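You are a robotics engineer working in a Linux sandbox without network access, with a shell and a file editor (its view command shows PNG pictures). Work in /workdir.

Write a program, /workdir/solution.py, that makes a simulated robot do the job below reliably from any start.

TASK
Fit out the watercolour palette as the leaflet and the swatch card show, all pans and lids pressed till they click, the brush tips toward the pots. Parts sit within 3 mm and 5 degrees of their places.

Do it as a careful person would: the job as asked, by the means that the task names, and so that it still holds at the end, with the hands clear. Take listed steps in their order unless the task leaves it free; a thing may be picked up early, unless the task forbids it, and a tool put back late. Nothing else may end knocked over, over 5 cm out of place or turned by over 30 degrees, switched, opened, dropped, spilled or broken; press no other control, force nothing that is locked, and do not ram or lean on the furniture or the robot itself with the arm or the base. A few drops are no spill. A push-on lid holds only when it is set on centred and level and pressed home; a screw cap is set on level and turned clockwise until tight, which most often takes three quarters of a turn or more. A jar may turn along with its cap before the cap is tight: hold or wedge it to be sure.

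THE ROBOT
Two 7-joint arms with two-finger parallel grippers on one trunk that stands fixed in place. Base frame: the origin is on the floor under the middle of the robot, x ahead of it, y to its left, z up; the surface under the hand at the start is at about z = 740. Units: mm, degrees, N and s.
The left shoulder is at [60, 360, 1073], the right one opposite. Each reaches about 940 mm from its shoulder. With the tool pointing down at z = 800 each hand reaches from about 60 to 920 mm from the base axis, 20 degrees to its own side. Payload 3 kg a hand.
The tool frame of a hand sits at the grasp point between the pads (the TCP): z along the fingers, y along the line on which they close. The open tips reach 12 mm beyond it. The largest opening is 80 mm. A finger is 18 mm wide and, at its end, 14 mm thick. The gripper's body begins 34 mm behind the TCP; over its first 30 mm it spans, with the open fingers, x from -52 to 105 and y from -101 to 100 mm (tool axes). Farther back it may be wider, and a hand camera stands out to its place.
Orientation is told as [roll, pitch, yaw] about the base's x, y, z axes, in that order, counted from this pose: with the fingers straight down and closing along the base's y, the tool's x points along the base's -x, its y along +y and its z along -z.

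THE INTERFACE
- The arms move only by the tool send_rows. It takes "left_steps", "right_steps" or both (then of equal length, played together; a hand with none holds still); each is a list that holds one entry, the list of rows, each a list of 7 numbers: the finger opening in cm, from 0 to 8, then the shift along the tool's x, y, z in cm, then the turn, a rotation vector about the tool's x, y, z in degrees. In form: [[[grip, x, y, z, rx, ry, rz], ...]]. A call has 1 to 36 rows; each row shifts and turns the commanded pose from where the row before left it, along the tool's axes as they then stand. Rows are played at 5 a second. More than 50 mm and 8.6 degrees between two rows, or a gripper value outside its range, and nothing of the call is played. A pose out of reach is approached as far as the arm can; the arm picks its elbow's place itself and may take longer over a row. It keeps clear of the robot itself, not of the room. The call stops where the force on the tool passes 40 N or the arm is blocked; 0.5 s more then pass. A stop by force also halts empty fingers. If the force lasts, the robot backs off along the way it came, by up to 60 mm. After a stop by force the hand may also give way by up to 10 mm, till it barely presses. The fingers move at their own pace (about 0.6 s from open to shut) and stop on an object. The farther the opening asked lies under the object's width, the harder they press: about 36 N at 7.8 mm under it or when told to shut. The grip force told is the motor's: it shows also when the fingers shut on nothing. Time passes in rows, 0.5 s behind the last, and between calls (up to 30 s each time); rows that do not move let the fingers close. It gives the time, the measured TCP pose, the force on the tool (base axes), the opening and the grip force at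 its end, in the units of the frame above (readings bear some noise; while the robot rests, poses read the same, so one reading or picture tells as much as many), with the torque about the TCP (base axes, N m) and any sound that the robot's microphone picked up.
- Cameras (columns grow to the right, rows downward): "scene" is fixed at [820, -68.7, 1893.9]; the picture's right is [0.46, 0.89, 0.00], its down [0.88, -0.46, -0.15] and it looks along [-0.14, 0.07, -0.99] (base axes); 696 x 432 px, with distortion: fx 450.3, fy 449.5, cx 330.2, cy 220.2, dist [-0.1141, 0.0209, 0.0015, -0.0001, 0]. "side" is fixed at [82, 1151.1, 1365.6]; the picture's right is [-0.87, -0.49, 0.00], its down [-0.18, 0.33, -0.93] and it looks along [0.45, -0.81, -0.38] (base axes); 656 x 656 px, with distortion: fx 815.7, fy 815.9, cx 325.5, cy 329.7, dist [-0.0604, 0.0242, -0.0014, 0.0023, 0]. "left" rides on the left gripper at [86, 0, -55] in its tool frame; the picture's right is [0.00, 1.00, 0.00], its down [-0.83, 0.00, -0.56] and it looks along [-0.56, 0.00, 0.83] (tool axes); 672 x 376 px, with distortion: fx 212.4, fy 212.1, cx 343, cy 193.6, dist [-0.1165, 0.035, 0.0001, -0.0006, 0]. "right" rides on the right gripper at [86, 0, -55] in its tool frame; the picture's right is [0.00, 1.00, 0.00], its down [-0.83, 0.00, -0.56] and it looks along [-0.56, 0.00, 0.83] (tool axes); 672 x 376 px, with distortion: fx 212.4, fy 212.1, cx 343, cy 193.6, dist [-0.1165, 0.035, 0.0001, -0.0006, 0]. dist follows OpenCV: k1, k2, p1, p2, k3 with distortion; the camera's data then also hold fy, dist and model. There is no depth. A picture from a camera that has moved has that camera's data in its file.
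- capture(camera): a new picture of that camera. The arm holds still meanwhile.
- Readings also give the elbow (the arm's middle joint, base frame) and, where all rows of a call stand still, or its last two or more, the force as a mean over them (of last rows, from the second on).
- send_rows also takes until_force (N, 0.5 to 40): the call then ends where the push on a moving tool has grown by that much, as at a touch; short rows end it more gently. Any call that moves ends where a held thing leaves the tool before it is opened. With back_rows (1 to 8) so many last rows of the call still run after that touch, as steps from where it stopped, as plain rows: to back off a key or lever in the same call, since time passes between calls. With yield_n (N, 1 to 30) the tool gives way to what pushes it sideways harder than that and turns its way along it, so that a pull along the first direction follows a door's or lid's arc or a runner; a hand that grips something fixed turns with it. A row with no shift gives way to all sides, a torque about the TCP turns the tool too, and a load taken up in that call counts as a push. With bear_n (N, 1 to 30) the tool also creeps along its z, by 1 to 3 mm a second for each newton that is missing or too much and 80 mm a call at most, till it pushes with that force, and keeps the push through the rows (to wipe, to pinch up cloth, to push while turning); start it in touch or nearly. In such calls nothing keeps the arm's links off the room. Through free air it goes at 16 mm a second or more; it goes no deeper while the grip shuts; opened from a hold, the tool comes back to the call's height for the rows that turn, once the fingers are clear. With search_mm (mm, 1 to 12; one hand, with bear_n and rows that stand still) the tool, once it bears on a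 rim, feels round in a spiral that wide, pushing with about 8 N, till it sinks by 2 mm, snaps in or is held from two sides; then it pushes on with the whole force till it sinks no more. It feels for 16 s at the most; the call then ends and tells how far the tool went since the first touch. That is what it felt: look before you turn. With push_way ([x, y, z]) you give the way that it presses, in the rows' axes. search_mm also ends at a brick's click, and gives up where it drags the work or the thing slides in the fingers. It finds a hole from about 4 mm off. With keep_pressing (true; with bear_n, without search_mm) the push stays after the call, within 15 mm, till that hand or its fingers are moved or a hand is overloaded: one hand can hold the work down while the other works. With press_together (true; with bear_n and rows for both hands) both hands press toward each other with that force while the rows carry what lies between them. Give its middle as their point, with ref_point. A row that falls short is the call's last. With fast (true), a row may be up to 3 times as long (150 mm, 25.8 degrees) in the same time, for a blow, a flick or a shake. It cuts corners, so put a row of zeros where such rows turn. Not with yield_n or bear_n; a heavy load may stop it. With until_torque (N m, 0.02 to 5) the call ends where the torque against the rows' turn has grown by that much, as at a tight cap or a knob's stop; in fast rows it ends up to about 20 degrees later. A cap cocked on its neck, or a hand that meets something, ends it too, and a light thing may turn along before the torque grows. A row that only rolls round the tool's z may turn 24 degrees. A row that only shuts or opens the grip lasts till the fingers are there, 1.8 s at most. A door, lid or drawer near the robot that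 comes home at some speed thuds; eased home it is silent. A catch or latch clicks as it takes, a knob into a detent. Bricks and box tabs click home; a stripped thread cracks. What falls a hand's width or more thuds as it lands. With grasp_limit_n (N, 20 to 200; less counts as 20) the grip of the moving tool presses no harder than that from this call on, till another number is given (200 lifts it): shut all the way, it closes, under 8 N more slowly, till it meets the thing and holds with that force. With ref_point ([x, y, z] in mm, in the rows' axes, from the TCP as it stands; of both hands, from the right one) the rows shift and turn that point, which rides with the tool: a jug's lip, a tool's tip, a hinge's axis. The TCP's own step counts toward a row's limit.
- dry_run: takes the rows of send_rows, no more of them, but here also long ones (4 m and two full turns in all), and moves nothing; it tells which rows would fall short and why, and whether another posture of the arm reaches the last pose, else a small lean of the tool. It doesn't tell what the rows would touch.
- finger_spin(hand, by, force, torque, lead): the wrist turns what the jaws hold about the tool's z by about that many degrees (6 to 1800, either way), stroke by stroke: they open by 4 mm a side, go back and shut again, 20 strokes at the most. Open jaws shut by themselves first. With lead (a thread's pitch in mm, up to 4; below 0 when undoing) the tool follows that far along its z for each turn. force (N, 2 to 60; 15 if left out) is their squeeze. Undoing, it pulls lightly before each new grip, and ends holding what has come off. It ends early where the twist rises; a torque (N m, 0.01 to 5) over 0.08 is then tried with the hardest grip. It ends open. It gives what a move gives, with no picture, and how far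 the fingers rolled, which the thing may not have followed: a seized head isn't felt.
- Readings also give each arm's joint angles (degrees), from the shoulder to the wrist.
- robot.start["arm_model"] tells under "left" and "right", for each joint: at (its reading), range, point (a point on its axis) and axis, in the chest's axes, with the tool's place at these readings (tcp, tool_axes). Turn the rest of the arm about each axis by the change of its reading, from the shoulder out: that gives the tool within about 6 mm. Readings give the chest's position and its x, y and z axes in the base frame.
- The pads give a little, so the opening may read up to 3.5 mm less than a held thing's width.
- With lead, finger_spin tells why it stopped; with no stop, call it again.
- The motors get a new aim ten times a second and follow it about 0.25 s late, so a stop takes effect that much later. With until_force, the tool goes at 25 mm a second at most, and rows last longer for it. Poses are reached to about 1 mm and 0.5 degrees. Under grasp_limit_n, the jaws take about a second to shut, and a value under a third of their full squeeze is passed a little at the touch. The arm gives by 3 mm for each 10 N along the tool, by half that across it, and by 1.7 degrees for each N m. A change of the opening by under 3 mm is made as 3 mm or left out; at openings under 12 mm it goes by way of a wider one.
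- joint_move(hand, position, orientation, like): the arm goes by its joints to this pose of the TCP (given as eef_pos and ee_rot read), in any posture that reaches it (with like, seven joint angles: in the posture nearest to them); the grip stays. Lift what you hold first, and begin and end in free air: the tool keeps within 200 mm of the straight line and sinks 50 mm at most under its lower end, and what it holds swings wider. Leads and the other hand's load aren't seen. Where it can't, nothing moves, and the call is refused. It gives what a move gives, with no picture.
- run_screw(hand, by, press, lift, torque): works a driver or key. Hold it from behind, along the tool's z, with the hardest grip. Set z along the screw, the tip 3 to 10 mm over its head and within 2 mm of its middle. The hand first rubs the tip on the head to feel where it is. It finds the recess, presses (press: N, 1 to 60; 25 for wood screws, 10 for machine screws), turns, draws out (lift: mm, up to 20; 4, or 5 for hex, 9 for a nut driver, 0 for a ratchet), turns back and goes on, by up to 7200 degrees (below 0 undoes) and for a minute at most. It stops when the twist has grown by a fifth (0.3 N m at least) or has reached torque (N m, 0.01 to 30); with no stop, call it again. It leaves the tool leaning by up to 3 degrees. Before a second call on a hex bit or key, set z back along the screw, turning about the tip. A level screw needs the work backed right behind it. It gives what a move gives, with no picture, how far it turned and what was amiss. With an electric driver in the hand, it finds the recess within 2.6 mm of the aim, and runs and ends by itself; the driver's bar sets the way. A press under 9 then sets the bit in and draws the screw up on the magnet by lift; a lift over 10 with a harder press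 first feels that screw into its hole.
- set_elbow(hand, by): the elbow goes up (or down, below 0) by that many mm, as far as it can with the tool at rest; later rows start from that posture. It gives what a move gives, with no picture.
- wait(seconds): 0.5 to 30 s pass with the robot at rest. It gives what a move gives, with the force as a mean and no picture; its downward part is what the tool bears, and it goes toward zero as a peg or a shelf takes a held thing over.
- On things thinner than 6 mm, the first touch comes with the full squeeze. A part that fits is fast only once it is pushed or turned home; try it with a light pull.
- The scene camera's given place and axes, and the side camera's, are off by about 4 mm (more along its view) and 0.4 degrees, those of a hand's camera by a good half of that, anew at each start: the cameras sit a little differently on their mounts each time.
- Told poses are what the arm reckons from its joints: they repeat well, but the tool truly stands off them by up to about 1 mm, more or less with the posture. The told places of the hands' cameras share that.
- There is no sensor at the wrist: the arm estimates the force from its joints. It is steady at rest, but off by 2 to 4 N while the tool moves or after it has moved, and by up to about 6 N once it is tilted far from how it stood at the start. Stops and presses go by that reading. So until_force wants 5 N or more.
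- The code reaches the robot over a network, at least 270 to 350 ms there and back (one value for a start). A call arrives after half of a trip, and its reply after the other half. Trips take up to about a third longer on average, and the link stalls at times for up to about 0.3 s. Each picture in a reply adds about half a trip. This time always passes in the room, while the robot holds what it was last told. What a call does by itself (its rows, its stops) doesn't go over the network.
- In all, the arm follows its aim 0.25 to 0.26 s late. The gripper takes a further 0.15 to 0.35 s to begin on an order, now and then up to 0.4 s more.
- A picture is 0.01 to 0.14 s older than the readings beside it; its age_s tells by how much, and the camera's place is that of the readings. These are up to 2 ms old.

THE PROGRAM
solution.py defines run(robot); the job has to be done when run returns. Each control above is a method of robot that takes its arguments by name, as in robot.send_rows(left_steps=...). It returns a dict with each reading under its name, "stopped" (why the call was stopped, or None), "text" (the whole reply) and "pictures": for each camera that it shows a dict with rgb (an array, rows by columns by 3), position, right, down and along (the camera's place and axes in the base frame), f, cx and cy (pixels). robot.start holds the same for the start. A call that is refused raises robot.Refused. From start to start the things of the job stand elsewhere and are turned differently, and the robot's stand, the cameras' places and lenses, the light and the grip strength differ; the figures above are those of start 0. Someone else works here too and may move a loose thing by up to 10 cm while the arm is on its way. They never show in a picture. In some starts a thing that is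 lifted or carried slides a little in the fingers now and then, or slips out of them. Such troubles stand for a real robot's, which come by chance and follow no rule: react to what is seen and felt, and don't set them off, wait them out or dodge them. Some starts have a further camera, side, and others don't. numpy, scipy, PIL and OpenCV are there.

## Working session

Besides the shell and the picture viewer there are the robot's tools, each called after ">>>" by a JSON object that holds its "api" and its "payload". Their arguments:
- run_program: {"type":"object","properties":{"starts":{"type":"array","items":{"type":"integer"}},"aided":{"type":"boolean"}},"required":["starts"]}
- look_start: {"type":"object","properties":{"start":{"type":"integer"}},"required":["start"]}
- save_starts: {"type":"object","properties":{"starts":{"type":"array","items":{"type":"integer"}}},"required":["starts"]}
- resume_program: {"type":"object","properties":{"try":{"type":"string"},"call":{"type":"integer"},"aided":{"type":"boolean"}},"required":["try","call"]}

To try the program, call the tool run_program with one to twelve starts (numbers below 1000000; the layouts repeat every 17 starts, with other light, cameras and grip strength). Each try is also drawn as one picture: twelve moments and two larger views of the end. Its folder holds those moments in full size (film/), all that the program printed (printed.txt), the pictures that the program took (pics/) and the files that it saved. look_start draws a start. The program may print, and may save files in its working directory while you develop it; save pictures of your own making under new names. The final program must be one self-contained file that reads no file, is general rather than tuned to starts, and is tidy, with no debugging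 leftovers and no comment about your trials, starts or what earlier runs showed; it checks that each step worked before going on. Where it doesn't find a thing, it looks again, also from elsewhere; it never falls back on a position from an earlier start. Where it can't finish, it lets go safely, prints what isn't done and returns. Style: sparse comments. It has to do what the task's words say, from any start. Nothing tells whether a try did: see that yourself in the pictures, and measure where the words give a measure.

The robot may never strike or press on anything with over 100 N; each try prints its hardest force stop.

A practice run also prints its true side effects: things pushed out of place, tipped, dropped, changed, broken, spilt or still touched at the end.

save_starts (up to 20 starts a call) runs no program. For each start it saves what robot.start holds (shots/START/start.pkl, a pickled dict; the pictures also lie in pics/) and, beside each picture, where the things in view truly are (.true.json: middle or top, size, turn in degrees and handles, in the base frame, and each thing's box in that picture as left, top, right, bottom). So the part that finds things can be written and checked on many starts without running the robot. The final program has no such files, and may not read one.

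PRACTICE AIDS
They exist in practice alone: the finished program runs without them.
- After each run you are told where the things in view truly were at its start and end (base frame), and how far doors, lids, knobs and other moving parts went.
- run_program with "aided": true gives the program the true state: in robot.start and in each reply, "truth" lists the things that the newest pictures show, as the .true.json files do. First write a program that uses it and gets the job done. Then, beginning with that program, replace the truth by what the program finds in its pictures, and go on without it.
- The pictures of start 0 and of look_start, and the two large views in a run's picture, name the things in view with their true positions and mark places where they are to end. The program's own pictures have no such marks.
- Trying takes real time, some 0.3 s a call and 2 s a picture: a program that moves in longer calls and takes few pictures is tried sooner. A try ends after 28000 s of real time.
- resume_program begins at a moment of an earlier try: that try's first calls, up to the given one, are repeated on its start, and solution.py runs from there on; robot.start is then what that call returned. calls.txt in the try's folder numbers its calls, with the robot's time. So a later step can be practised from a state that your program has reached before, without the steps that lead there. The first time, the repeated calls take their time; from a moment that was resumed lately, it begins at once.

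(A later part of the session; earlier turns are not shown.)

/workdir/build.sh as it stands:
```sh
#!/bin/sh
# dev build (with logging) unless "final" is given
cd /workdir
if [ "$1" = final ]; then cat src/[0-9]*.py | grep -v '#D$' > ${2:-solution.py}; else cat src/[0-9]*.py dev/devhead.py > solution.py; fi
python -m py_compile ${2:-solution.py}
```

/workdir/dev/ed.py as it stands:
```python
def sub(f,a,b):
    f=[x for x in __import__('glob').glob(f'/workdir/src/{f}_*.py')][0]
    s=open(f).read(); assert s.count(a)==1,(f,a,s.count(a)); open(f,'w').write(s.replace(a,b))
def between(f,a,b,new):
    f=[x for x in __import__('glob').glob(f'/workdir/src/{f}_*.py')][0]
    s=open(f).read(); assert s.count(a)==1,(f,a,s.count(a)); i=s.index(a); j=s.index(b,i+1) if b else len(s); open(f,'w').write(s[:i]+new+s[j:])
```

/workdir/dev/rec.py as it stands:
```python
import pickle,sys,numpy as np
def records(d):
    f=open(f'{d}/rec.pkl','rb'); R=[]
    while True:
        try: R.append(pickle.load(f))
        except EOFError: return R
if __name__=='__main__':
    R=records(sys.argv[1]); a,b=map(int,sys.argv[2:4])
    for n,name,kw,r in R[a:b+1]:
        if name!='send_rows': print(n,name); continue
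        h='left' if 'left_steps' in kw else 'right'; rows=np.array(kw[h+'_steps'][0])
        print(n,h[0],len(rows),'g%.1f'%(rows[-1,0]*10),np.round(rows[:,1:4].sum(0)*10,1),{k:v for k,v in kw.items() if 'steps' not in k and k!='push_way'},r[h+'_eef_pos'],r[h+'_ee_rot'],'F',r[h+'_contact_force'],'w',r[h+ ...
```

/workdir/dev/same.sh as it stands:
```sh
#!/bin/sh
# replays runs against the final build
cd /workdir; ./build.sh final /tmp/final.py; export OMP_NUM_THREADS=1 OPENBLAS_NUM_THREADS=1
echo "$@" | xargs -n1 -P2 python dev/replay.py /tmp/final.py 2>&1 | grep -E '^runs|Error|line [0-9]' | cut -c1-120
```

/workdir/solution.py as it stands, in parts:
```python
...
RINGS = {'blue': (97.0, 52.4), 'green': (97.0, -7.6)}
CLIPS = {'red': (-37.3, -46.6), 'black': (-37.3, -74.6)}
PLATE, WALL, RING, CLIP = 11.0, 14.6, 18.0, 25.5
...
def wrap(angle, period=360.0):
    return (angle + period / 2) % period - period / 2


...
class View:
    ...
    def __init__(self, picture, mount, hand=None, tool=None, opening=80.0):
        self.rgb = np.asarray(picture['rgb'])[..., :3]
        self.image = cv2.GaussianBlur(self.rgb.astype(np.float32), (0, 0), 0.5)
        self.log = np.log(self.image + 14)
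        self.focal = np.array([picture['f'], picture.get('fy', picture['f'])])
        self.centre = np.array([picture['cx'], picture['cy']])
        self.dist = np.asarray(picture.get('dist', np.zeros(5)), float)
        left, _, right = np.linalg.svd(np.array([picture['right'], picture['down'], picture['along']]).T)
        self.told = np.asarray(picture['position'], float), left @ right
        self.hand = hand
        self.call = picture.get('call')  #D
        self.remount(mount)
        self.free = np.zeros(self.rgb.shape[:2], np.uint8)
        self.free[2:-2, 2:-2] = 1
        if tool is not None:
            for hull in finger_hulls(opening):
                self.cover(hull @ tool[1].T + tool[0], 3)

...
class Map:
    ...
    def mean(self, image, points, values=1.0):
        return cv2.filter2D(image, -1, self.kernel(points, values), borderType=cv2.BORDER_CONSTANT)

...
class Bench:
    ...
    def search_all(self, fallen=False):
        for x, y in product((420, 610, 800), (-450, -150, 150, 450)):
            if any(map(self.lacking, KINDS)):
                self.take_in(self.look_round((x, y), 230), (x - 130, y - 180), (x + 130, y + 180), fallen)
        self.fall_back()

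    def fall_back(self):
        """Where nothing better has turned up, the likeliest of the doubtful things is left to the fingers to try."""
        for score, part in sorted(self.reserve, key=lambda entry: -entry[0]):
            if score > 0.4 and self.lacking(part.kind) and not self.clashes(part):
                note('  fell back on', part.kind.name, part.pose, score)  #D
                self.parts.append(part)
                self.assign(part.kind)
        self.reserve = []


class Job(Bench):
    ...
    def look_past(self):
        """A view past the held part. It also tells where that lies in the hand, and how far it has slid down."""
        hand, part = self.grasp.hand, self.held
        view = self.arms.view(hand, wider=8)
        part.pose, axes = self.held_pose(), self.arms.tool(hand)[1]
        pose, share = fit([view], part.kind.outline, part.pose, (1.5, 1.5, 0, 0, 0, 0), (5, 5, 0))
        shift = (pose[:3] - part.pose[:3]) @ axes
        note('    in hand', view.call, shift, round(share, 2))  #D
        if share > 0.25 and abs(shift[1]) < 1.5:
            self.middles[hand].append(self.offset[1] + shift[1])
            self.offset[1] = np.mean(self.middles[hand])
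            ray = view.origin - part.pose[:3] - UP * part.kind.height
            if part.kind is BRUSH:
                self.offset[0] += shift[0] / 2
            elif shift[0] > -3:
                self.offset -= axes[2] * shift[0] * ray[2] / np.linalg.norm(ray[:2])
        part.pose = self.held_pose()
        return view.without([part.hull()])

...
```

```bash
cd /workdir && cat > /tmp/e3.py <<'E'
exec(open('/workdir/dev/ed.py').read())
sub(8,"self.offset[0] += shift[0] / 2","self.offset[0] += shift[0] / 5")
sub(1,"CLIPS = {'red': (-37.3, -46.6), 'black': (-37.3, -74.6)}","CLIPS = {'red': (-37.0, -46.6), 'black': (-37.0, -74.6)}")
sub(7,"        self.fall_back()\n","        self.call_on_reserve()\n")
sub(7,"def fall_back(self):","def call_on_reserve(self):")
E
python /tmp/e3.py && ./build.sh final && cp -r src /tmp/src_ctx9b && wc -l solution.py && grep -nE "#D|note\(|note_call|recorded|dbg|thru|\.call\b|open\(|pickle|truth|aided" solution.py; awk 'length>120' solution.py | wc -l; python -m pyflakes solution.py 2>&1 | head; grep -nE "^\s*#|  # " solution.py | cut -c1-150; dev/same.sh runs/024_start47 runs/024_start49
```

```text
1660 solution.py
0
python3.13: No module named pyflakes
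22:# The order of the swatch card, as the leaflet lays it out.
36:# Logarithms of red, green and blue, against those of a grey table in the same light.
137:    body: np.ndarray      # corners of its hull
138:    patch: np.ndarray     # points that show its colour
139:    around: np.ndarray    # points of the table beside it
140:    period: float         # it looks the same when turned by this much
141:    grip: float           # the TCP's height over its foot
142:    seat: float           # its foot's height over the table, in its place
143:    rim: float            # the height of the rim that it is lowered into
144:    release: float        # how far the fingers may open there
147:    slide: int = 0        # how far it can slide down in the fingers and still be held
148:    quarters: int = 0     # the quarter turns by which it has tumbled
163:# From afar the metal walls show dark against the plate; close up, only their top edges are to be relied on.
199:    looks: list = field(default_factory=list)    # for each picture: its weight, and how badly each colour fits
200:    barred: list = field(default_factory=list)   # grasps that have failed where it lies
201:    misses: list = field(default_factory=list)   # the hands and yaws with which it has not gone in
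916:    turn: float       # the tool's yaw less the part's
918:    roll: float       # only for a brush, which may turn about its axis on the way
920:    gap: float = OPEN          # how much wider the fingers open for it
922:    aside: float = 0.0         # along the tool's x, for a part that lies against something
923:    goal: np.ndarray = None    # the pose that it is carried to
runs/024_start47 DIFFERS call 122: send_rows {'left_steps': [[[0.0, 0.13012274094925033, -3.376541806252212, 0.016917004
runs/024_start49 DIFFERS call 421: send_rows {'left_steps': [[[0.0, -0.008276547870793492, 0.03229162560959379, 0.960083
```

```bash
cd /workdir && sed 's/-37\.0, /-37.3, /g; s#shift\[0\] / 5#shift[0] / 2#' solution.py > /tmp/chk.py && export OMP_NUM_THREADS=1 OPENBLAS_NUM_THREADS=1 && echo runs/024_start47 runs/024_start49 | xargs -n1 -P2 python dev/replay.py /tmp/chk.py 2>&1 | cut -c1-120; md5sum solution.py
cat > dev/judge.py <<'E'
"""Reads a pasted 'truly, at the end' line from stdin and prints the errors in the palette's axes."""
import sys,re,numpy as np
for line in sys.stdin:
    if not line.strip(): continue
    name,rest=line.split(':',1)
    T=np.array([float(x) for x in re.findall(r'-?\d+\.?\d*',rest)]).reshape(16,4)
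    W=np.array([(-116+27*(i%6),52.5-54*(i//6)) for i in range(11)]+[(0,0),(97,52.4),(97,-7.6)])
    P=np.vstack([T[5:,:2],T[:3,:2]]); a=(P-P.mean(0))@[1,1j]; b=(W-W.mean(0))@[1,1j]
    r=np.exp(1j*np.angle((a*b.conj()).sum())); o=P.mean(0)@[1,1j]-r*(W.mean(0)@[1,1j])
    e=lambda p,w:((p@[1,1j])-o)/r-np.array(w)@[1,1j]
    yaw=np.degrees(np.angle(r)); wrap=lambda x,p:(x+p/2)%p-p/2
    B=e(T[3:5,:2],[(-18.7,-46.6),(-18.7,-74.6)])
    print(name,'pans/pots max %.1f'%abs(e(P,W)).max(),'brush',np.round(B,1),'yaw max %.1f'%max(abs(wrap(T[5:,3]-yaw,180)).max(),abs(wrap(T[3:5,3]-yaw,360)).max()),'z',set(T[5:,2]),set(T[1:3,2]),set(T[3:5,2]))
E
```

```text
runs/024_start49 same: 437 of 437 calls 40 s
runs/024_start47 same: 438 of 438 calls 41 s
f1fc8572776456cb42381a0dea0d1d59  solution.py
```

>>> {"api": "run_program", "payload": {"starts": [50,51,52,53,54,55]}}

```text
start 50: the program ran to its end; ended at 6426 s after 2378 calls; force stops 1, the hardest at 40 N; side effects: none; picture: runs/025_start50/film.png
truly, at the start (base frame, mm): watercolour palette middle [566.0, 104.0, 753.0], turned -82.0 degrees; water pot middle [599.0, -370.0, 759.0], turned 72.0 degrees; water pot middle [788.0, -77.0, 759.0], turned 8.0 degrees; watercolour brush middle [765.0, 307.0, 758.0], turned -95.0 degrees; watercolour brush middle [725.0, 311.0, 758.0], turned -95.0 degrees; watercolour pan middle [697.0, -172.0, 746.0], turned -78.0 degrees; watercolour pan middle [674.0, 512.0, 746.0], turned 147.0 degrees; watercolour pan middle [595.0, -126.0, 746.0], turned 21.0 degrees; watercolour pan middle [649.0, 387.0, 746.0], turned -35.0 degrees; watercolour pan middle [775.0, 21.0, 746.0], turned 145.0 degrees; watercolour pan middle [400.0, -73.0, 746.0], turned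 15.0 degrees; watercolour pan middle [553.0, 316.0, 746.0], turned -113.0 degrees; watercolour pan middle [512.0, -168.0, 746.0], turned -55.0 degrees; watercolour pan middle [790.0, -278.0, 746.0], turned -89.0 degrees; watercolour pan middle [438.0, 314.0, 746.0], turned -145.0 degrees; watercolour pan middle [531.0, 428.0, 746.0], turned -103.0 degrees
truly, at the end (base frame, mm): watercolour palette middle [565.0, 108.0, 753.0], turned -82.0 degrees; water pot middle [630.0, 19.0, 770.0], turned 66.0 degrees; water pot middle [570.0, 10.0, 770.0], turned 2.0 degrees; watercolour brush middle [517.0, 118.0, 763.0], turned -82.0 degrees; watercolour brush middle [488.0, 117.0, 763.0], turned -82.0 degrees; watercolour pan middle [600.0, 230.0, 757.0], turned -82.0 degrees; watercolour pan middle [604.0, 203.0, 757.0], turned 97.0 degrees; watercolour pan middle [608.0, 176.0, 757.0], turned 98.0 degrees; watercolour pan middle [612.0, 149.0, 757.0], turned -82.0 degrees; watercolour pan middle [615.0, 123.0, 757.0], turned 98.0 degrees; watercolour pan middle [619.0, 96.0, 757.0], turned 98.0 degrees; watercolour pan middle [547.0, 222.0, 757.0], turned -82.0 degrees; watercolour pan middle [551.0, 195.0, 757.0], turned -82.0 degrees; watercolour pan middle [790.0, -278.0, 746.0], turned -89.0 degrees; watercolour pan middle [558.0, 142.0, 757.0], turned -81.0 degrees; watercolour pan middle [562.0, 115.0, 757.0], turned -82.0 degrees
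orange pan: stopped in row 9 (left hand): the held thing left the tool; the commanded pose is now the measured one
orange pan: the orange pan is not in the hand
beige pan: the hand fell short
beige pan: no grasp has worked on the beige pan
beige pan: the hand fell short
beige pan: no grasp has worked on the beige pan
beige pan: the hand fell short
beige pan: no grasp has worked on the beige pan
beige pan: the beige pan is not where it was
beige pan: the beige pan does not go in
beige pan: the brown pan is not where it was
brown pan: the brown pan is not where it was
brown pan: stopped in row 1 (left hand): the force on the tool passed its limit at 40 N (the readings are from after the stop); the commanded pose is now the measured one
brown pan: the brown pan is not in the hand
red brush: the red brush cannot be taken where it seems to be
red brush: the black brush is not where it was
beige pan: the beige pan is not where it was
beige pan: stopped in row 5 (left hand): the force on the tool changed by as much as was asked; the commanded pose now lies on the row's line, as far along as the tool got
beige pan: the beige pan is not in the hand
beige pan: the beige pan is not where it was
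beige pan: the beige pan is not in the hand
beige pan: the beige pan is not in the hand
beige pan: the beige pan is not in the hand
beige pan: the beige pan is not where it was
beige pan: stopped in row 5 (left hand): the force on the tool changed by as much as was asked; the commanded pose now lies on the row's line, as far along as the tool got
beige pan: the beige pan is not in the hand
not done: the beige pan

start 51: the program ran to its end; ended at 1425 s after 692 calls; force stops 0; side effects: none; picture: runs/025_start51/film.png
truly, at the start (base frame, mm): watercolour palette middle [590.0, 0.0, 753.0], turned -90.0 degrees; water pot middle [863.0, -423.0, 759.0], turned -87.0 degrees; water pot middle [684.0, -297.0, 759.0], turned -107.0 degrees; watercolour brush middle [757.0, 202.0, 758.0], turned -87.0 degrees; watercolour brush middle [717.0, 200.0, 758.0], turned -87.0 degrees; watercolour pan middle [425.0, -430.0, 746.0], turned 0.0 degrees; watercolour pan middle [450.0, 211.0, 746.0], turned 143.0 degrees; watercolour pan middle [577.0, -331.0, 746.0], turned 92.0 degrees; watercolour pan middle [550.0, 244.0, 746.0], turned -2.0 degrees; watercolour pan middle [693.0, 336.0, 746.0], turned 76.0 degrees; watercolour pan middle [515.0, -189.0, 746.0], turned 40.0 degrees; watercolour pan middle [719.0, 60.0, 746.0], turned 159.0 degrees; watercolour pan middle [738.0, -172.0, 746.0], turned -7.0 degrees; watercolour pan middle [484.0, -270.0, 746.0], turned -156.0 degrees; watercolour pan middle [411.0, -14.0, 746.0], turned 172.0 degrees; watercolour pan middle [463.0, 105.0, 746.0], turned 172.0 degrees
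truly, at the end (base frame, mm): watercolour palette middle [590.0, -1.0, 753.0], turned -90.0 degrees; water pot middle [641.0, -98.0, 770.0], turned -101.0 degrees; water pot middle [582.0, -98.0, 770.0], turned -101.0 degrees; watercolour brush middle [543.0, 19.0, 763.0], turned -90.0 degrees; watercolour brush middle [515.0, 19.0, 763.0], turned -90.0 degrees; watercolour pan middle [642.0, 115.0, 757.0], turned 90.0 degrees; watercolour pan middle [642.0, 88.0, 757.0], turned 90.0 degrees; watercolour pan middle [642.0, 61.0, 757.0], turned 89.0 degrees; watercolour pan middle [642.0, 34.0, 757.0], turned -90.0 degrees; watercolour pan middle [642.0, 7.0, 757.0], turned 90.0 degrees; watercolour pan middle [642.0, -20.0, 757.0], turned 90.0 degrees; watercolour pan middle [588.0, 115.0, 757.0], turned 90.0 degrees; watercolour pan middle [588.0, 88.0, 757.0], turned 90.0 degrees; watercolour pan middle [588.0, 61.0, 757.0], turned -91.0 degrees; watercolour pan middle [588.0, 34.0, 757.0], turned 90.0 degrees; watercolour pan middle [588.0, 7.0, 757.0], turned 89.0 degrees
orange pan: stopped in row 9 (right hand): the held thing left the tool; the commanded pose is now the measured one
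orange pan: the orange pan is not in the hand
orange pan: the orange pan is of another colour
blue pot: stopped in row 6 (right hand): the held thing left the tool; the commanded pose is now the measured one
blue pot: the blue pot is not in the hand

start 52: the program ran to its end; ended at 1167 s after 582 calls; force stops 0; side effects: none; picture: runs/025_start52/film.png
truly, at the start (base frame, mm): watercolour palette middle [640.0, 0.0, 753.0], turned -90.0 degrees; water pot middle [816.0, -471.0, 759.0], turned -86.0 degrees; water pot middle [704.0, -229.0, 759.0], turned 111.0 degrees; watercolour brush middle [763.0, 276.0, 758.0], turned -92.0 degrees; watercolour brush middle [723.0, 277.0, 758.0], turned -92.0 degrees; watercolour pan middle [644.0, -235.0, 746.0], turned -46.0 degrees; watercolour pan middle [549.0, 269.0, 746.0], turned -95.0 degrees; watercolour pan middle [367.0, -148.0, 746.0], turned 172.0 degrees; watercolour pan middle [434.0, -2.0, 746.0], turned -92.0 degrees; watercolour pan middle [770.0, 122.0, 746.0], turned -133.0 degrees; watercolour pan middle [757.0, -368.0, 746.0], turned -168.0 degrees; watercolour pan middle [643.0, 302.0, 746.0], turned -41.0 degrees; watercolour pan middle [548.0, -219.0, 746.0], turned -168.0 degrees; watercolour pan middle [765.0, -222.0, 746.0], turned 54.0 degrees; watercolour pan middle [474.0, 146.0, 746.0], turned -79.0 degrees; watercolour pan middle [617.0, 236.0, 746.0], turned -154.0 degrees
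truly, at the end (base frame, mm): watercolour palette middle [638.0, 1.0, 753.0], turned -90.0 degrees; water pot middle [691.0, -96.0, 770.0], turned -85.0 degrees; water pot middle [631.0, -96.0, 770.0], turned 111.0 degrees; watercolour brush middle [591.0, 20.0, 763.0], turned -90.0 degrees; watercolour brush middle [563.0, 21.0, 763.0], turned -89.0 degrees; watercolour pan middle [689.0, 117.0, 757.0], turned -89.0 degrees; watercolour pan middle [690.0, 90.0, 757.0], turned -90.0 degrees; watercolour pan middle [690.0, 63.0, 757.0], turned 89.0 degrees; watercolour pan middle [690.0, 36.0, 757.0], turned -90.0 degrees; watercolour pan middle [690.0, 9.0, 757.0], turned -90.0 degrees; watercolour pan middle [690.0, -18.0, 757.0], turned -90.0 degrees; watercolour pan middle [635.0, 117.0, 757.0], turned -89.0 degrees; watercolour pan middle [636.0, 90.0, 757.0], turned -90.0 degrees; watercolour pan middle [636.0, 63.0, 757.0], turned 90.0 degrees; watercolour pan middle [636.0, 36.0, 757.0], turned -89.0 degrees; watercolour pan middle [636.0, 9.0, 757.0], turned -90.0 degrees
yellow pan: the yellow pan is of another colour
grey pan: the grey pan does not go in
black brush: the black brush cannot be taken where it seems to be

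start 53: the program ran to its end; ended at 976 s after 504 calls; force stops 0; side effects: none; picture: runs/025_start53/film.png
truly, at the start (base frame, mm): watercolour palette middle [690.0, 0.0, 753.0], turned -90.0 degrees; water pot middle [560.0, -274.0, 759.0], turned 174.0 degrees; water pot middle [680.0, -481.0, 759.0], turned -157.0 degrees; watercolour brush middle [804.0, 312.0, 758.0], turned -92.0 degrees; watercolour brush middle [764.0, 313.0, 758.0], turned -92.0 degrees; watercolour pan middle [572.0, -123.0, 746.0], turned -8.0 degrees; watercolour pan middle [669.0, 225.0, 746.0], turned 167.0 degrees; watercolour pan middle [695.0, -278.0, 746.0], turned 7.0 degrees; watercolour pan middle [459.0, 402.0, 746.0], turned 173.0 degrees; watercolour pan middle [831.0, 160.0, 746.0], turned 152.0 degrees; watercolour pan middle [829.0, -68.0, 746.0], turned -165.0 degrees; watercolour pan middle [655.0, 372.0, 746.0], turned 34.0 degrees; watercolour pan middle [817.0, -200.0, 746.0], turned 150.0 degrees; watercolour pan middle [818.0, -123.0, 746.0], turned 171.0 degrees; watercolour pan middle [754.0, 175.0, 746.0], turned 97.0 degrees; watercolour pan middle [664.0, 276.0, 746.0], turned -80.0 degrees
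truly, at the end (base frame, mm): watercolour palette middle [690.0, 1.0, 753.0], turned -90.0 degrees; water pot middle [742.0, -97.0, 770.0], turned 176.0 degrees; water pot middle [682.0, -97.0, 770.0], turned -155.0 degrees; watercolour brush middle [644.0, 20.0, 763.0], turned -90.0 degrees; watercolour brush middle [616.0, 20.0, 763.0], turned -90.0 degrees; watercolour pan middle [742.0, 117.0, 757.0], turned -90.0 degrees; watercolour pan middle [742.0, 90.0, 757.0], turned 90.0 degrees; watercolour pan middle [742.0, 63.0, 757.0], turned 90.0 degrees; watercolour pan middle [742.0, 36.0, 757.0], turned 90.0 degrees; watercolour pan middle [742.0, 9.0, 757.0], turned 90.0 degrees; watercolour pan middle [742.0, -18.0, 757.0], turned -90.0 degrees; watercolour pan middle [688.0, 117.0, 757.0], turned 90.0 degrees; watercolour pan middle [688.0, 90.0, 757.0], turned -90.0 degrees; watercolour pan middle [688.0, 63.0, 757.0], turned 90.0 degrees; watercolour pan middle [688.0, 36.0, 757.0], turned 90.0 degrees; watercolour pan middle [688.0, 9.0, 757.0], turned -90.0 degrees

start 54: the program ran to its end; ended at 1157 s after 570 calls; force stops 0; side effects: none; picture: runs/025_start54/film.png
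truly, at the start (base frame, mm): watercolour palette middle [646.0, -102.0, 753.0], turned -91.0 degrees; water pot middle [720.0, -457.0, 759.0], turned -88.0 degrees; water pot middle [853.0, -425.0, 759.0], turned -23.0 degrees; watercolour brush middle [717.0, 166.0, 758.0], turned -86.0 degrees; watercolour brush middle [677.0, 164.0, 758.0], turned -86.0 degrees; watercolour pan middle [663.0, -296.0, 746.0], turned 103.0 degrees; watercolour pan middle [558.0, 105.0, 746.0], turned -43.0 degrees; watercolour pan middle [767.0, -17.0, 746.0], turned -8.0 degrees; watercolour pan middle [716.0, 387.0, 746.0], turned -5.0 degrees; watercolour pan middle [615.0, 186.0, 746.0], turned 100.0 degrees; watercolour pan middle [426.0, -54.0, 746.0], turned -68.0 degrees; watercolour pan middle [485.0, -6.0, 746.0], turned -165.0 degrees; watercolour pan middle [579.0, -301.0, 746.0], turned 117.0 degrees; watercolour pan middle [637.0, -359.0, 746.0], turned -55.0 degrees; watercolour pan middle [530.0, 314.0, 746.0], turned 172.0 degrees; watercolour pan middle [452.0, 267.0, 746.0], turned 38.0 degrees
truly, at the end (base frame, mm): watercolour palette middle [646.0, -102.0, 753.0], turned -91.0 degrees; water pot middle [697.0, -200.0, 770.0], turned -87.0 degrees; water pot middle [637.0, -200.0, 770.0], turned -24.0 degrees; watercolour brush middle [600.0, -83.0, 763.0], turned -91.0 degrees; watercolour brush middle [571.0, -83.0, 763.0], turned -90.0 degrees; watercolour pan middle [699.0, 13.0, 757.0], turned 89.0 degrees; watercolour pan middle [699.0, -14.0, 757.0], turned -91.0 degrees; watercolour pan middle [699.0, -41.0, 757.0], turned -91.0 degrees; watercolour pan middle [698.0, -68.0, 757.0], turned -90.0 degrees; watercolour pan middle [698.0, -95.0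, 757.0], turned 89.0 degrees; watercolour pan middle [698.0, -122.0, 757.0], turned -90.0 degrees; watercolour pan middle [645.0, 14.0, 757.0], turned -91.0 degrees; watercolour pan middle [645.0, -13.0, 757.0], turned 89.0 degrees; watercolour pan middle [645.0, -40.0, 757.0], turned -90.0 degrees; watercolour pan middle [644.0, -67.0, 757.0], turned 89.0 degrees; watercolour pan middle [644.0, -94.0, 757.0], turned 89.0 degrees
yellow pan: the yellow pan is not in the hand
yellow pan: stopped in row 10 (right hand): the held thing left the tool; the commanded pose is now the measured one
yellow pan: the yellow pan is not in the hand
grey pan: stopped in row 3 (right hand): the held thing left the tool; the commanded pose is now the measured one
grey pan: the grey pan is not in the hand
black pan: stopped in row 3 (right hand): the held thing left the tool; the commanded pose is now the measured one
black pan: the black pan is not in the hand

start 55: the program ran to its end; ended at 1004 s after 519 calls; force stops 0; side effects: none; picture: runs/025_start55/film.png
truly, at the start (base frame, mm): watercolour palette middle [632.0, 24.0, 753.0], turned -97.0 degrees; water pot middle [720.0, -260.0, 759.0], turned -157.0 degrees; water pot middle [399.0, -322.0, 759.0], turned 158.0 degrees; watercolour brush middle [717.0, 322.0, 758.0], turned -88.0 degrees; watercolour brush middle [677.0, 320.0, 758.0], turned -88.0 degrees; watercolour pan middle [621.0, -292.0, 746.0], turned -106.0 degrees; watercolour pan middle [623.0, 365.0, 746.0], turned 59.0 degrees; watercolour pan middle [433.0, -390.0, 746.0], turned 160.0 degrees; watercolour pan middle [759.0, 317.0, 746.0], turned 7.0 degrees; watercolour pan middle [518.0, 218.0, 746.0], turned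 129.0 degrees; watercolour pan middle [499.0, -300.0, 746.0], turned 3.0 degrees; watercolour pan middle [350.0, 118.0, 746.0], turned -69.0 degrees; watercolour pan middle [753.0, -361.0, 746.0], turned -164.0 degrees; watercolour pan middle [779.0, -485.0, 746.0], turned -23.0 degrees; watercolour pan middle [524.0, 407.0, 746.0], turned -10.0 degrees; watercolour pan middle [461.0, 330.0, 746.0], turned -99.0 degrees
truly, at the end (base frame, mm): watercolour palette middle [630.0, 24.0, 753.0], turned -97.0 degrees; water pot middle [670.0, -79.0, 770.0], turned -164.0 degrees; water pot middle [611.0, -71.0, 770.0], turned 151.0 degrees; watercolour brush middle [586.0, 48.0, 763.0], turned -97.0 degrees; watercolour brush middle [558.0, 52.0, 763.0], turned -96.0 degrees; watercolour pan middle [696.0, 133.0, 757.0], turned -96.0 degrees; watercolour pan middle [693.0, 106.0, 757.0], turned 83.0 degrees; watercolour pan middle [689.0, 80.0, 757.0], turned 83.0 degrees; watercolour pan middle [686.0, 53.0, 757.0], turned -97.0 degrees; watercolour pan middle [683.0, 26.0, 757.0], turned 83.0 degrees; watercolour pan middle [680.0, -1.0, 757.0], turned 84.0 degrees; watercolour pan middle [642.0, 140.0, 757.0], turned -97.0 degrees; watercolour pan middle [639.0, 113.0, 757.0], turned -98.0 degrees; watercolour pan middle [636.0, 86.0, 757.0], turned -97.0 degrees; watercolour pan middle [633.0, 59.0, 757.0], turned -97.0 degrees; watercolour pan middle [629.0, 32.0, 757.0], turned -98.0 degrees
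blue pan: the blue pan does not go in
blue pan: the blue pan does not go in
```

```bash
cd /workdir && md5sum solution.py && timeout 10 python dev/judge.py <<'E'
51: 590 -1 753 -90 641 -98 770 -101 582 -98 770 -101 543 19 763 -90 515 19 763 -90 642 115 757 90 642 88 757 90 642 61 757 89 642 34 757 -90 642 7 757 90 642 -20 757 90 588 115 757 90 588 88 757 90 588 61 757 -91 588 34 757 90 588 7 757 89
52: 638 1 753 -90 691 -96 770 -85 631 -96 770 111 591 20 763 -90 563 21 763 -89 689 117 757 -89 690 90 757 -90 690 63 757 89 690 36 757 -90 690 9 757 -90 690 -18 757 -90 635 117 757 -89 636 90 757 -90 636 63 757 90 636 36 757 -89 636 9 757 -90
53: 690 1 753 -90 742 -97 770 176 682 -97 770 -155 644 20 763 -90 616 20 763 -90 742 117 757 -90 742 90 757 90 742 63 757 90 742 36 757 90 742 9 757 90 742 -18 757 -90 688 117 757 90 688 90 757 -90 688 63 757 90 688 36 757 90 688 9 757 -90
54: 646 -102 753 -91 697 -200 770 -87 637 -200 770 -24 600 -83 763 -91 571 -83 763 -90 699 13 757 89 699 -14 757 -91 699 -41 757 -91 698 -68 757 -90 698 -95 757 89 698 -122 757 -90 645 14 757 -91 645 -13 757 89 645 -40 757 -90 644 -67 757 89 644 -94 757 89
55: 630 24 753 -97 670 -79 770 -164 611 -71 770 151 586 48 763 -97 558 52 763 -96 696 133 757 -96 693 106 757 83 689 80 757 83 686 53 757 -97 683 26 757 83 680 -1 757 84 642 140 757 -97 639 113 757 -98 636 86 757 -97 633 59 757 -97 629 32 757 -98
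E
sed -n 1,3p runs/025_start50/calls.txt | cut -c1-200; grep -n joint_move runs/025_start50/calls.txt | head -8 | cut -c1-120; grep -A14 "STEP beige" runs/020_start33/log.txt | grep -v slack | cut -c1-150; grep -E "^(leaflet|card)" runs/020_start33/log.txt; ls runs/025_start50/film
```

```text
f1fc8572776456cb42381a0dea0d1d59  solution.py
51 pans/pots max 0.7 brush [-1.2+0.1j -1.2+0.1j] yaw max 0.9 z {np.float64(757.0)} {np.float64(770.0)} {np.float64(763.0)}
52 pans/pots max 0.5 brush [-0.8-0.j -2. -0.j] yaw max 1.4 z {np.float64(757.0)} {np.float64(770.0)} {np.float64(763.0)}
53 pans/pots max 0.9 brush [-0.5+1.j -0.5+1.j] yaw max 0.0 z {np.float64(757.0)} {np.float64(770.0)} {np.float64(763.0)}
54 pans/pots max 0.8 brush [-0.1+0.9j  0.2-0.1j] yaw max 0.6 z {np.float64(757.0)} {np.float64(770.0)} {np.float64(763.0)}
55 pans/pots max 0.7 brush [ 0.3+0.2j -0.3-0.1j] yaw max 1.1 z {np.float64(757.0)} {np.float64(770.0)} {np.float64(763.0)}
1 2.8 s send_rows
2 5.2 s send_rows
3 5.5 s capture
352:352 776.4 s joint_move
361:361 798.9 s joint_move
370:370 821.4 s joint_move
564:564 1379.8 s joint_move
609:609 1490.7 s joint_move
653:653 1619.5 s joint_move
1184:1184 2947.3 s joint_move
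1331:1331 3362.3 s joint_move
STEP beige pan 456.2 ('right', 0, 0, 0, 10.0, 0, 0, array([555.73, 165.43, 752.  , 457.64]))
      move right [551.7  192.05 843.2   97.7   -1.73  -0.87] miss [-0.37 -0.13 -2.66] [-0.26  0.37 -0.1 ]
      move right [ 791.53 -277.9   843.2    92.2     0.      0.  ] miss [-0.6  -1.08 -0.66] [-0.2  0.1 -0.1]
    confirm beige pan [238] [ 789.5  -278.36  740.     91.54    0.      0.  ] moved [-2.04 -0.46  0.   -0.67] 0.62
      move right [ 789.5  -278.36  798.     91.54    0.      0.  ] miss [-0.35  0.66  0.09] [0.2  0.   0.14]
      move right [ 789.5  -278.36  758.2    91.54    0.      0.  ] miss [0.35 0.26 0.69] [0.3  0.   0.14]
    gripped 28.9 26.1 offset [ 0.26  0.   12.89]
    in hand 243 [-1.72  0.78 -0.  ] 0.9
    hue beige beige [ 0.27  0.03 -0.44]
      move right [ 789.76 -278.75  783.61   91.4    -0.     -0.3 ] miss [-0.1   0.3  -0.87] [ 0.  -0.1  0. ]
      move right [555.83 165.71 804.61  97.64   0.     0.  ] miss [-0.77 -0.05  0.13] [-0.   -0.1  -0.06]
    in hand 246 [ 0.44  0.6  -0.  ] 0.64
leaflet [859.05  56.74 740.    -2.14   0.     0.  ] 0.3794990480853045
card [868.82 430.46 740.    11.87   0.     0.  ] 0.4298384269867475
00_0s.png
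01_96s.png
02_250s.png
03_616s.png
04_1057s.png
05_1467s.png
06_2286s.png
07_2965s.png
08_3650s.png
09_4503s.png
10_5265s.png
11_6426s.png
```

>>> {"api": "run_program", "payload": {"starts": [56]}}

```text
start 56: the program ran to its end; ended at 1183 s after 546 calls; force stops 0; side effects: none; picture: runs/026_start56/film.png
truly, at the start (base frame, mm): watercolour palette middle [586.0, 40.0, 753.0], turned 166.0 degrees; water pot middle [816.0, -37.0, 759.0], turned 71.0 degrees; water pot middle [817.0, -171.0, 759.0], turned 53.0 degrees; watercolour brush middle [828.0, 286.0, 758.0], turned -88.0 degrees; watercolour brush middle [788.0, 285.0, 758.0], turned -88.0 degrees; watercolour pan middle [645.0, -244.0, 746.0], turned -24.0 degrees; watercolour pan middle [631.0, 211.0, 746.0], turned -170.0 degrees; watercolour pan middle [566.0, -341.0, 746.0], turned -153.0 degrees; watercolour pan middle [810.0, 41.0, 746.0], turned 109.0 degrees; watercolour pan middle [772.0, 423.0, 746.0], turned 114.0 degrees; watercolour pan middle [804.0, -333.0, 746.0], turned -20.0 degrees; watercolour pan middle [644.0, 319.0, 746.0], turned 79.0 degrees; watercolour pan middle [525.0, -136.0, 746.0], turned 102.0 degrees; watercolour pan middle [877.0, -282.0, 746.0], turned -64.0 degrees; watercolour pan middle [805.0, 137.0, 746.0], turned 50.0 degrees; watercolour pan middle [699.0, 251.0, 746.0], turned -85.0 degrees
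truly, at the end (base frame, mm): watercolour palette middle [585.0, 39.0, 753.0], turned 165.0 degrees; water pot middle [479.0, 13.0, 770.0], turned 72.0 degrees; water pot middle [493.0, 71.0, 770.0], turned 144.0 degrees; watercolour brush middle [615.0, 80.0, 763.0], turned 165.0 degrees; watercolour brush middle [622.0, 107.0, 763.0], turned 165.0 degrees; watercolour pan middle [685.0, -40.0, 757.0], turned -15.0 degrees; watercolour pan middle [659.0, -33.0, 757.0], turned 165.0 degrees; watercolour pan middle [632.0, -27.0, 757.0], turned 164.0 degrees; watercolour pan middle [606.0, -20.0, 757.0], turned -15.0 degrees; watercolour pan middle [580.0, -13.0, 757.0], turned 165.0 degrees; watercolour pan middle [554.0, -6.0, 757.0], turned -14.0 degrees; watercolour pan middle [698.0, 12.0, 757.0], turned 166.0 degrees; watercolour pan middle [672.0, 19.0, 757.0], turned 166.0 degrees; watercolour pan middle [646.0, 26.0, 757.0], turned -15.0 degrees; watercolour pan middle [620.0, 33.0, 757.0], turned -15.0 degrees; watercolour pan middle [594.0, 39.0, 757.0], turned -14.0 degrees
black pan: the black pan is not in the hand
```

```bash
cd /workdir && md5sum solution.py && timeout 15 python - <<'E'
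import cv2,glob,json,numpy as np
P={47:(493,36),48:(416,-14),49:(579,-65),50:(565,108),51:(590,-1),52:(638,1),53:(690,1),54:(646,-102),55:(630,24),56:(585,39)}
T=[]
for s,p in P.items():
    d=glob.glob(f'runs/02[456]_start{s}')[0]
    im=cv2.imread(d+'/film.png') if False else cv2.imread(sorted(glob.glob(d+'/film/*.png'))[-1])
    try:
        c=json.load(open(d+'/pics/000_scene.json')); v=np.array([*p,755])-c['position']; z=v@c['along']
        k=im.shape[1]/cv2.imread(d+'/pics/000_scene.png').shape[1]
        u=(k*(c['cx']+c['f']*(v@c['right'])/z),k*(c['cy']+c['f']*(v@c['down'])/z)); w=int(k*c['f']*380/z)
        im=cv2.getRectSubPix(im,(w,w),tuple(map(float,u)))
    except Exception as e: print(s,repr(e))
    im=cv2.resize(im,(340,340),interpolation=cv2.INTER_CUBIC); cv2.putText(im,str(s),(5,25),0,0.9,(0,255,255),2); T.append(im)
cv2.imwrite('v/ends.png',np.vstack([np.hstack(T[:5]),np.hstack(T[5:])]))
E
```

```text
f1fc8572776456cb42381a0dea0d1d59  solution.py
```

View /workdir/v/ends.png

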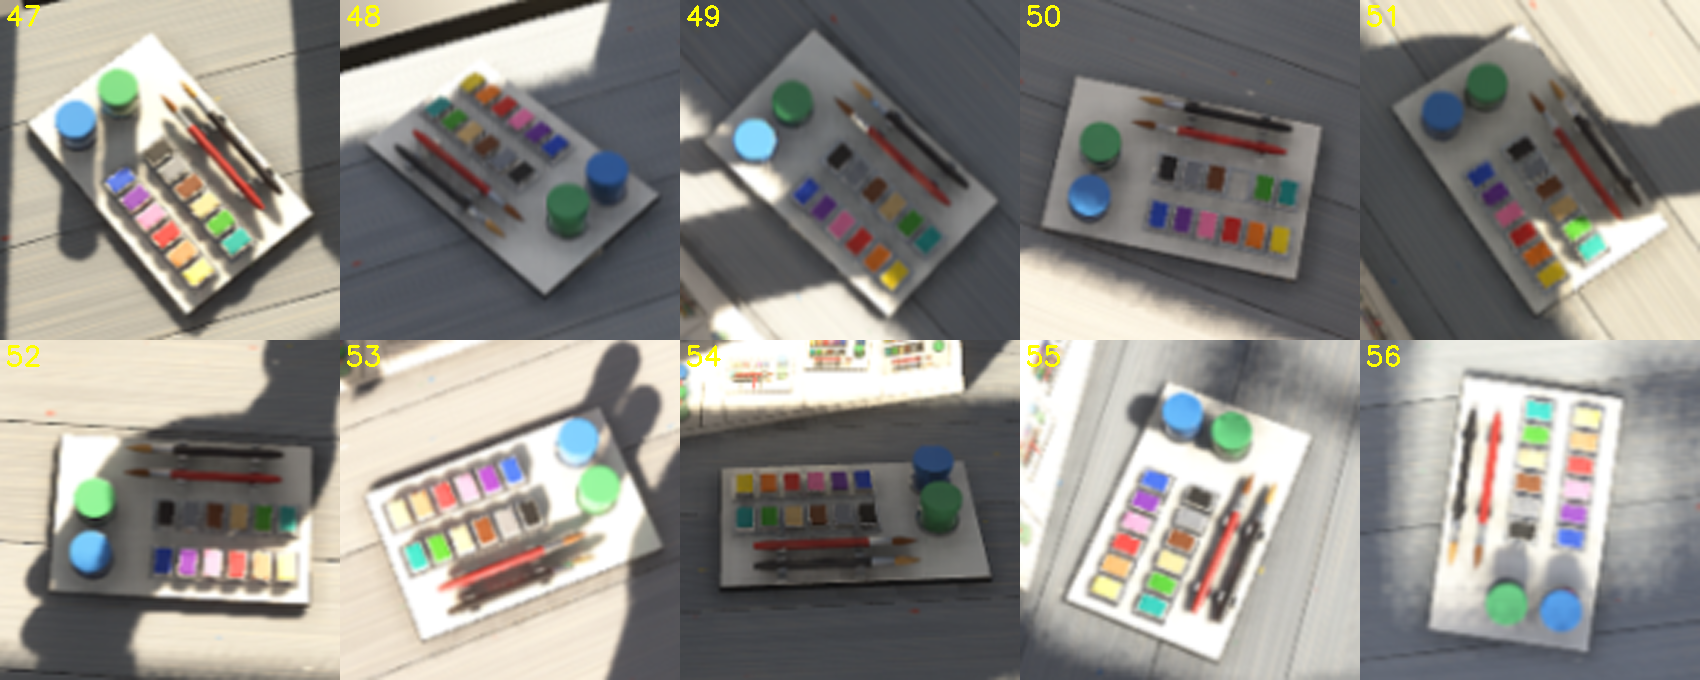

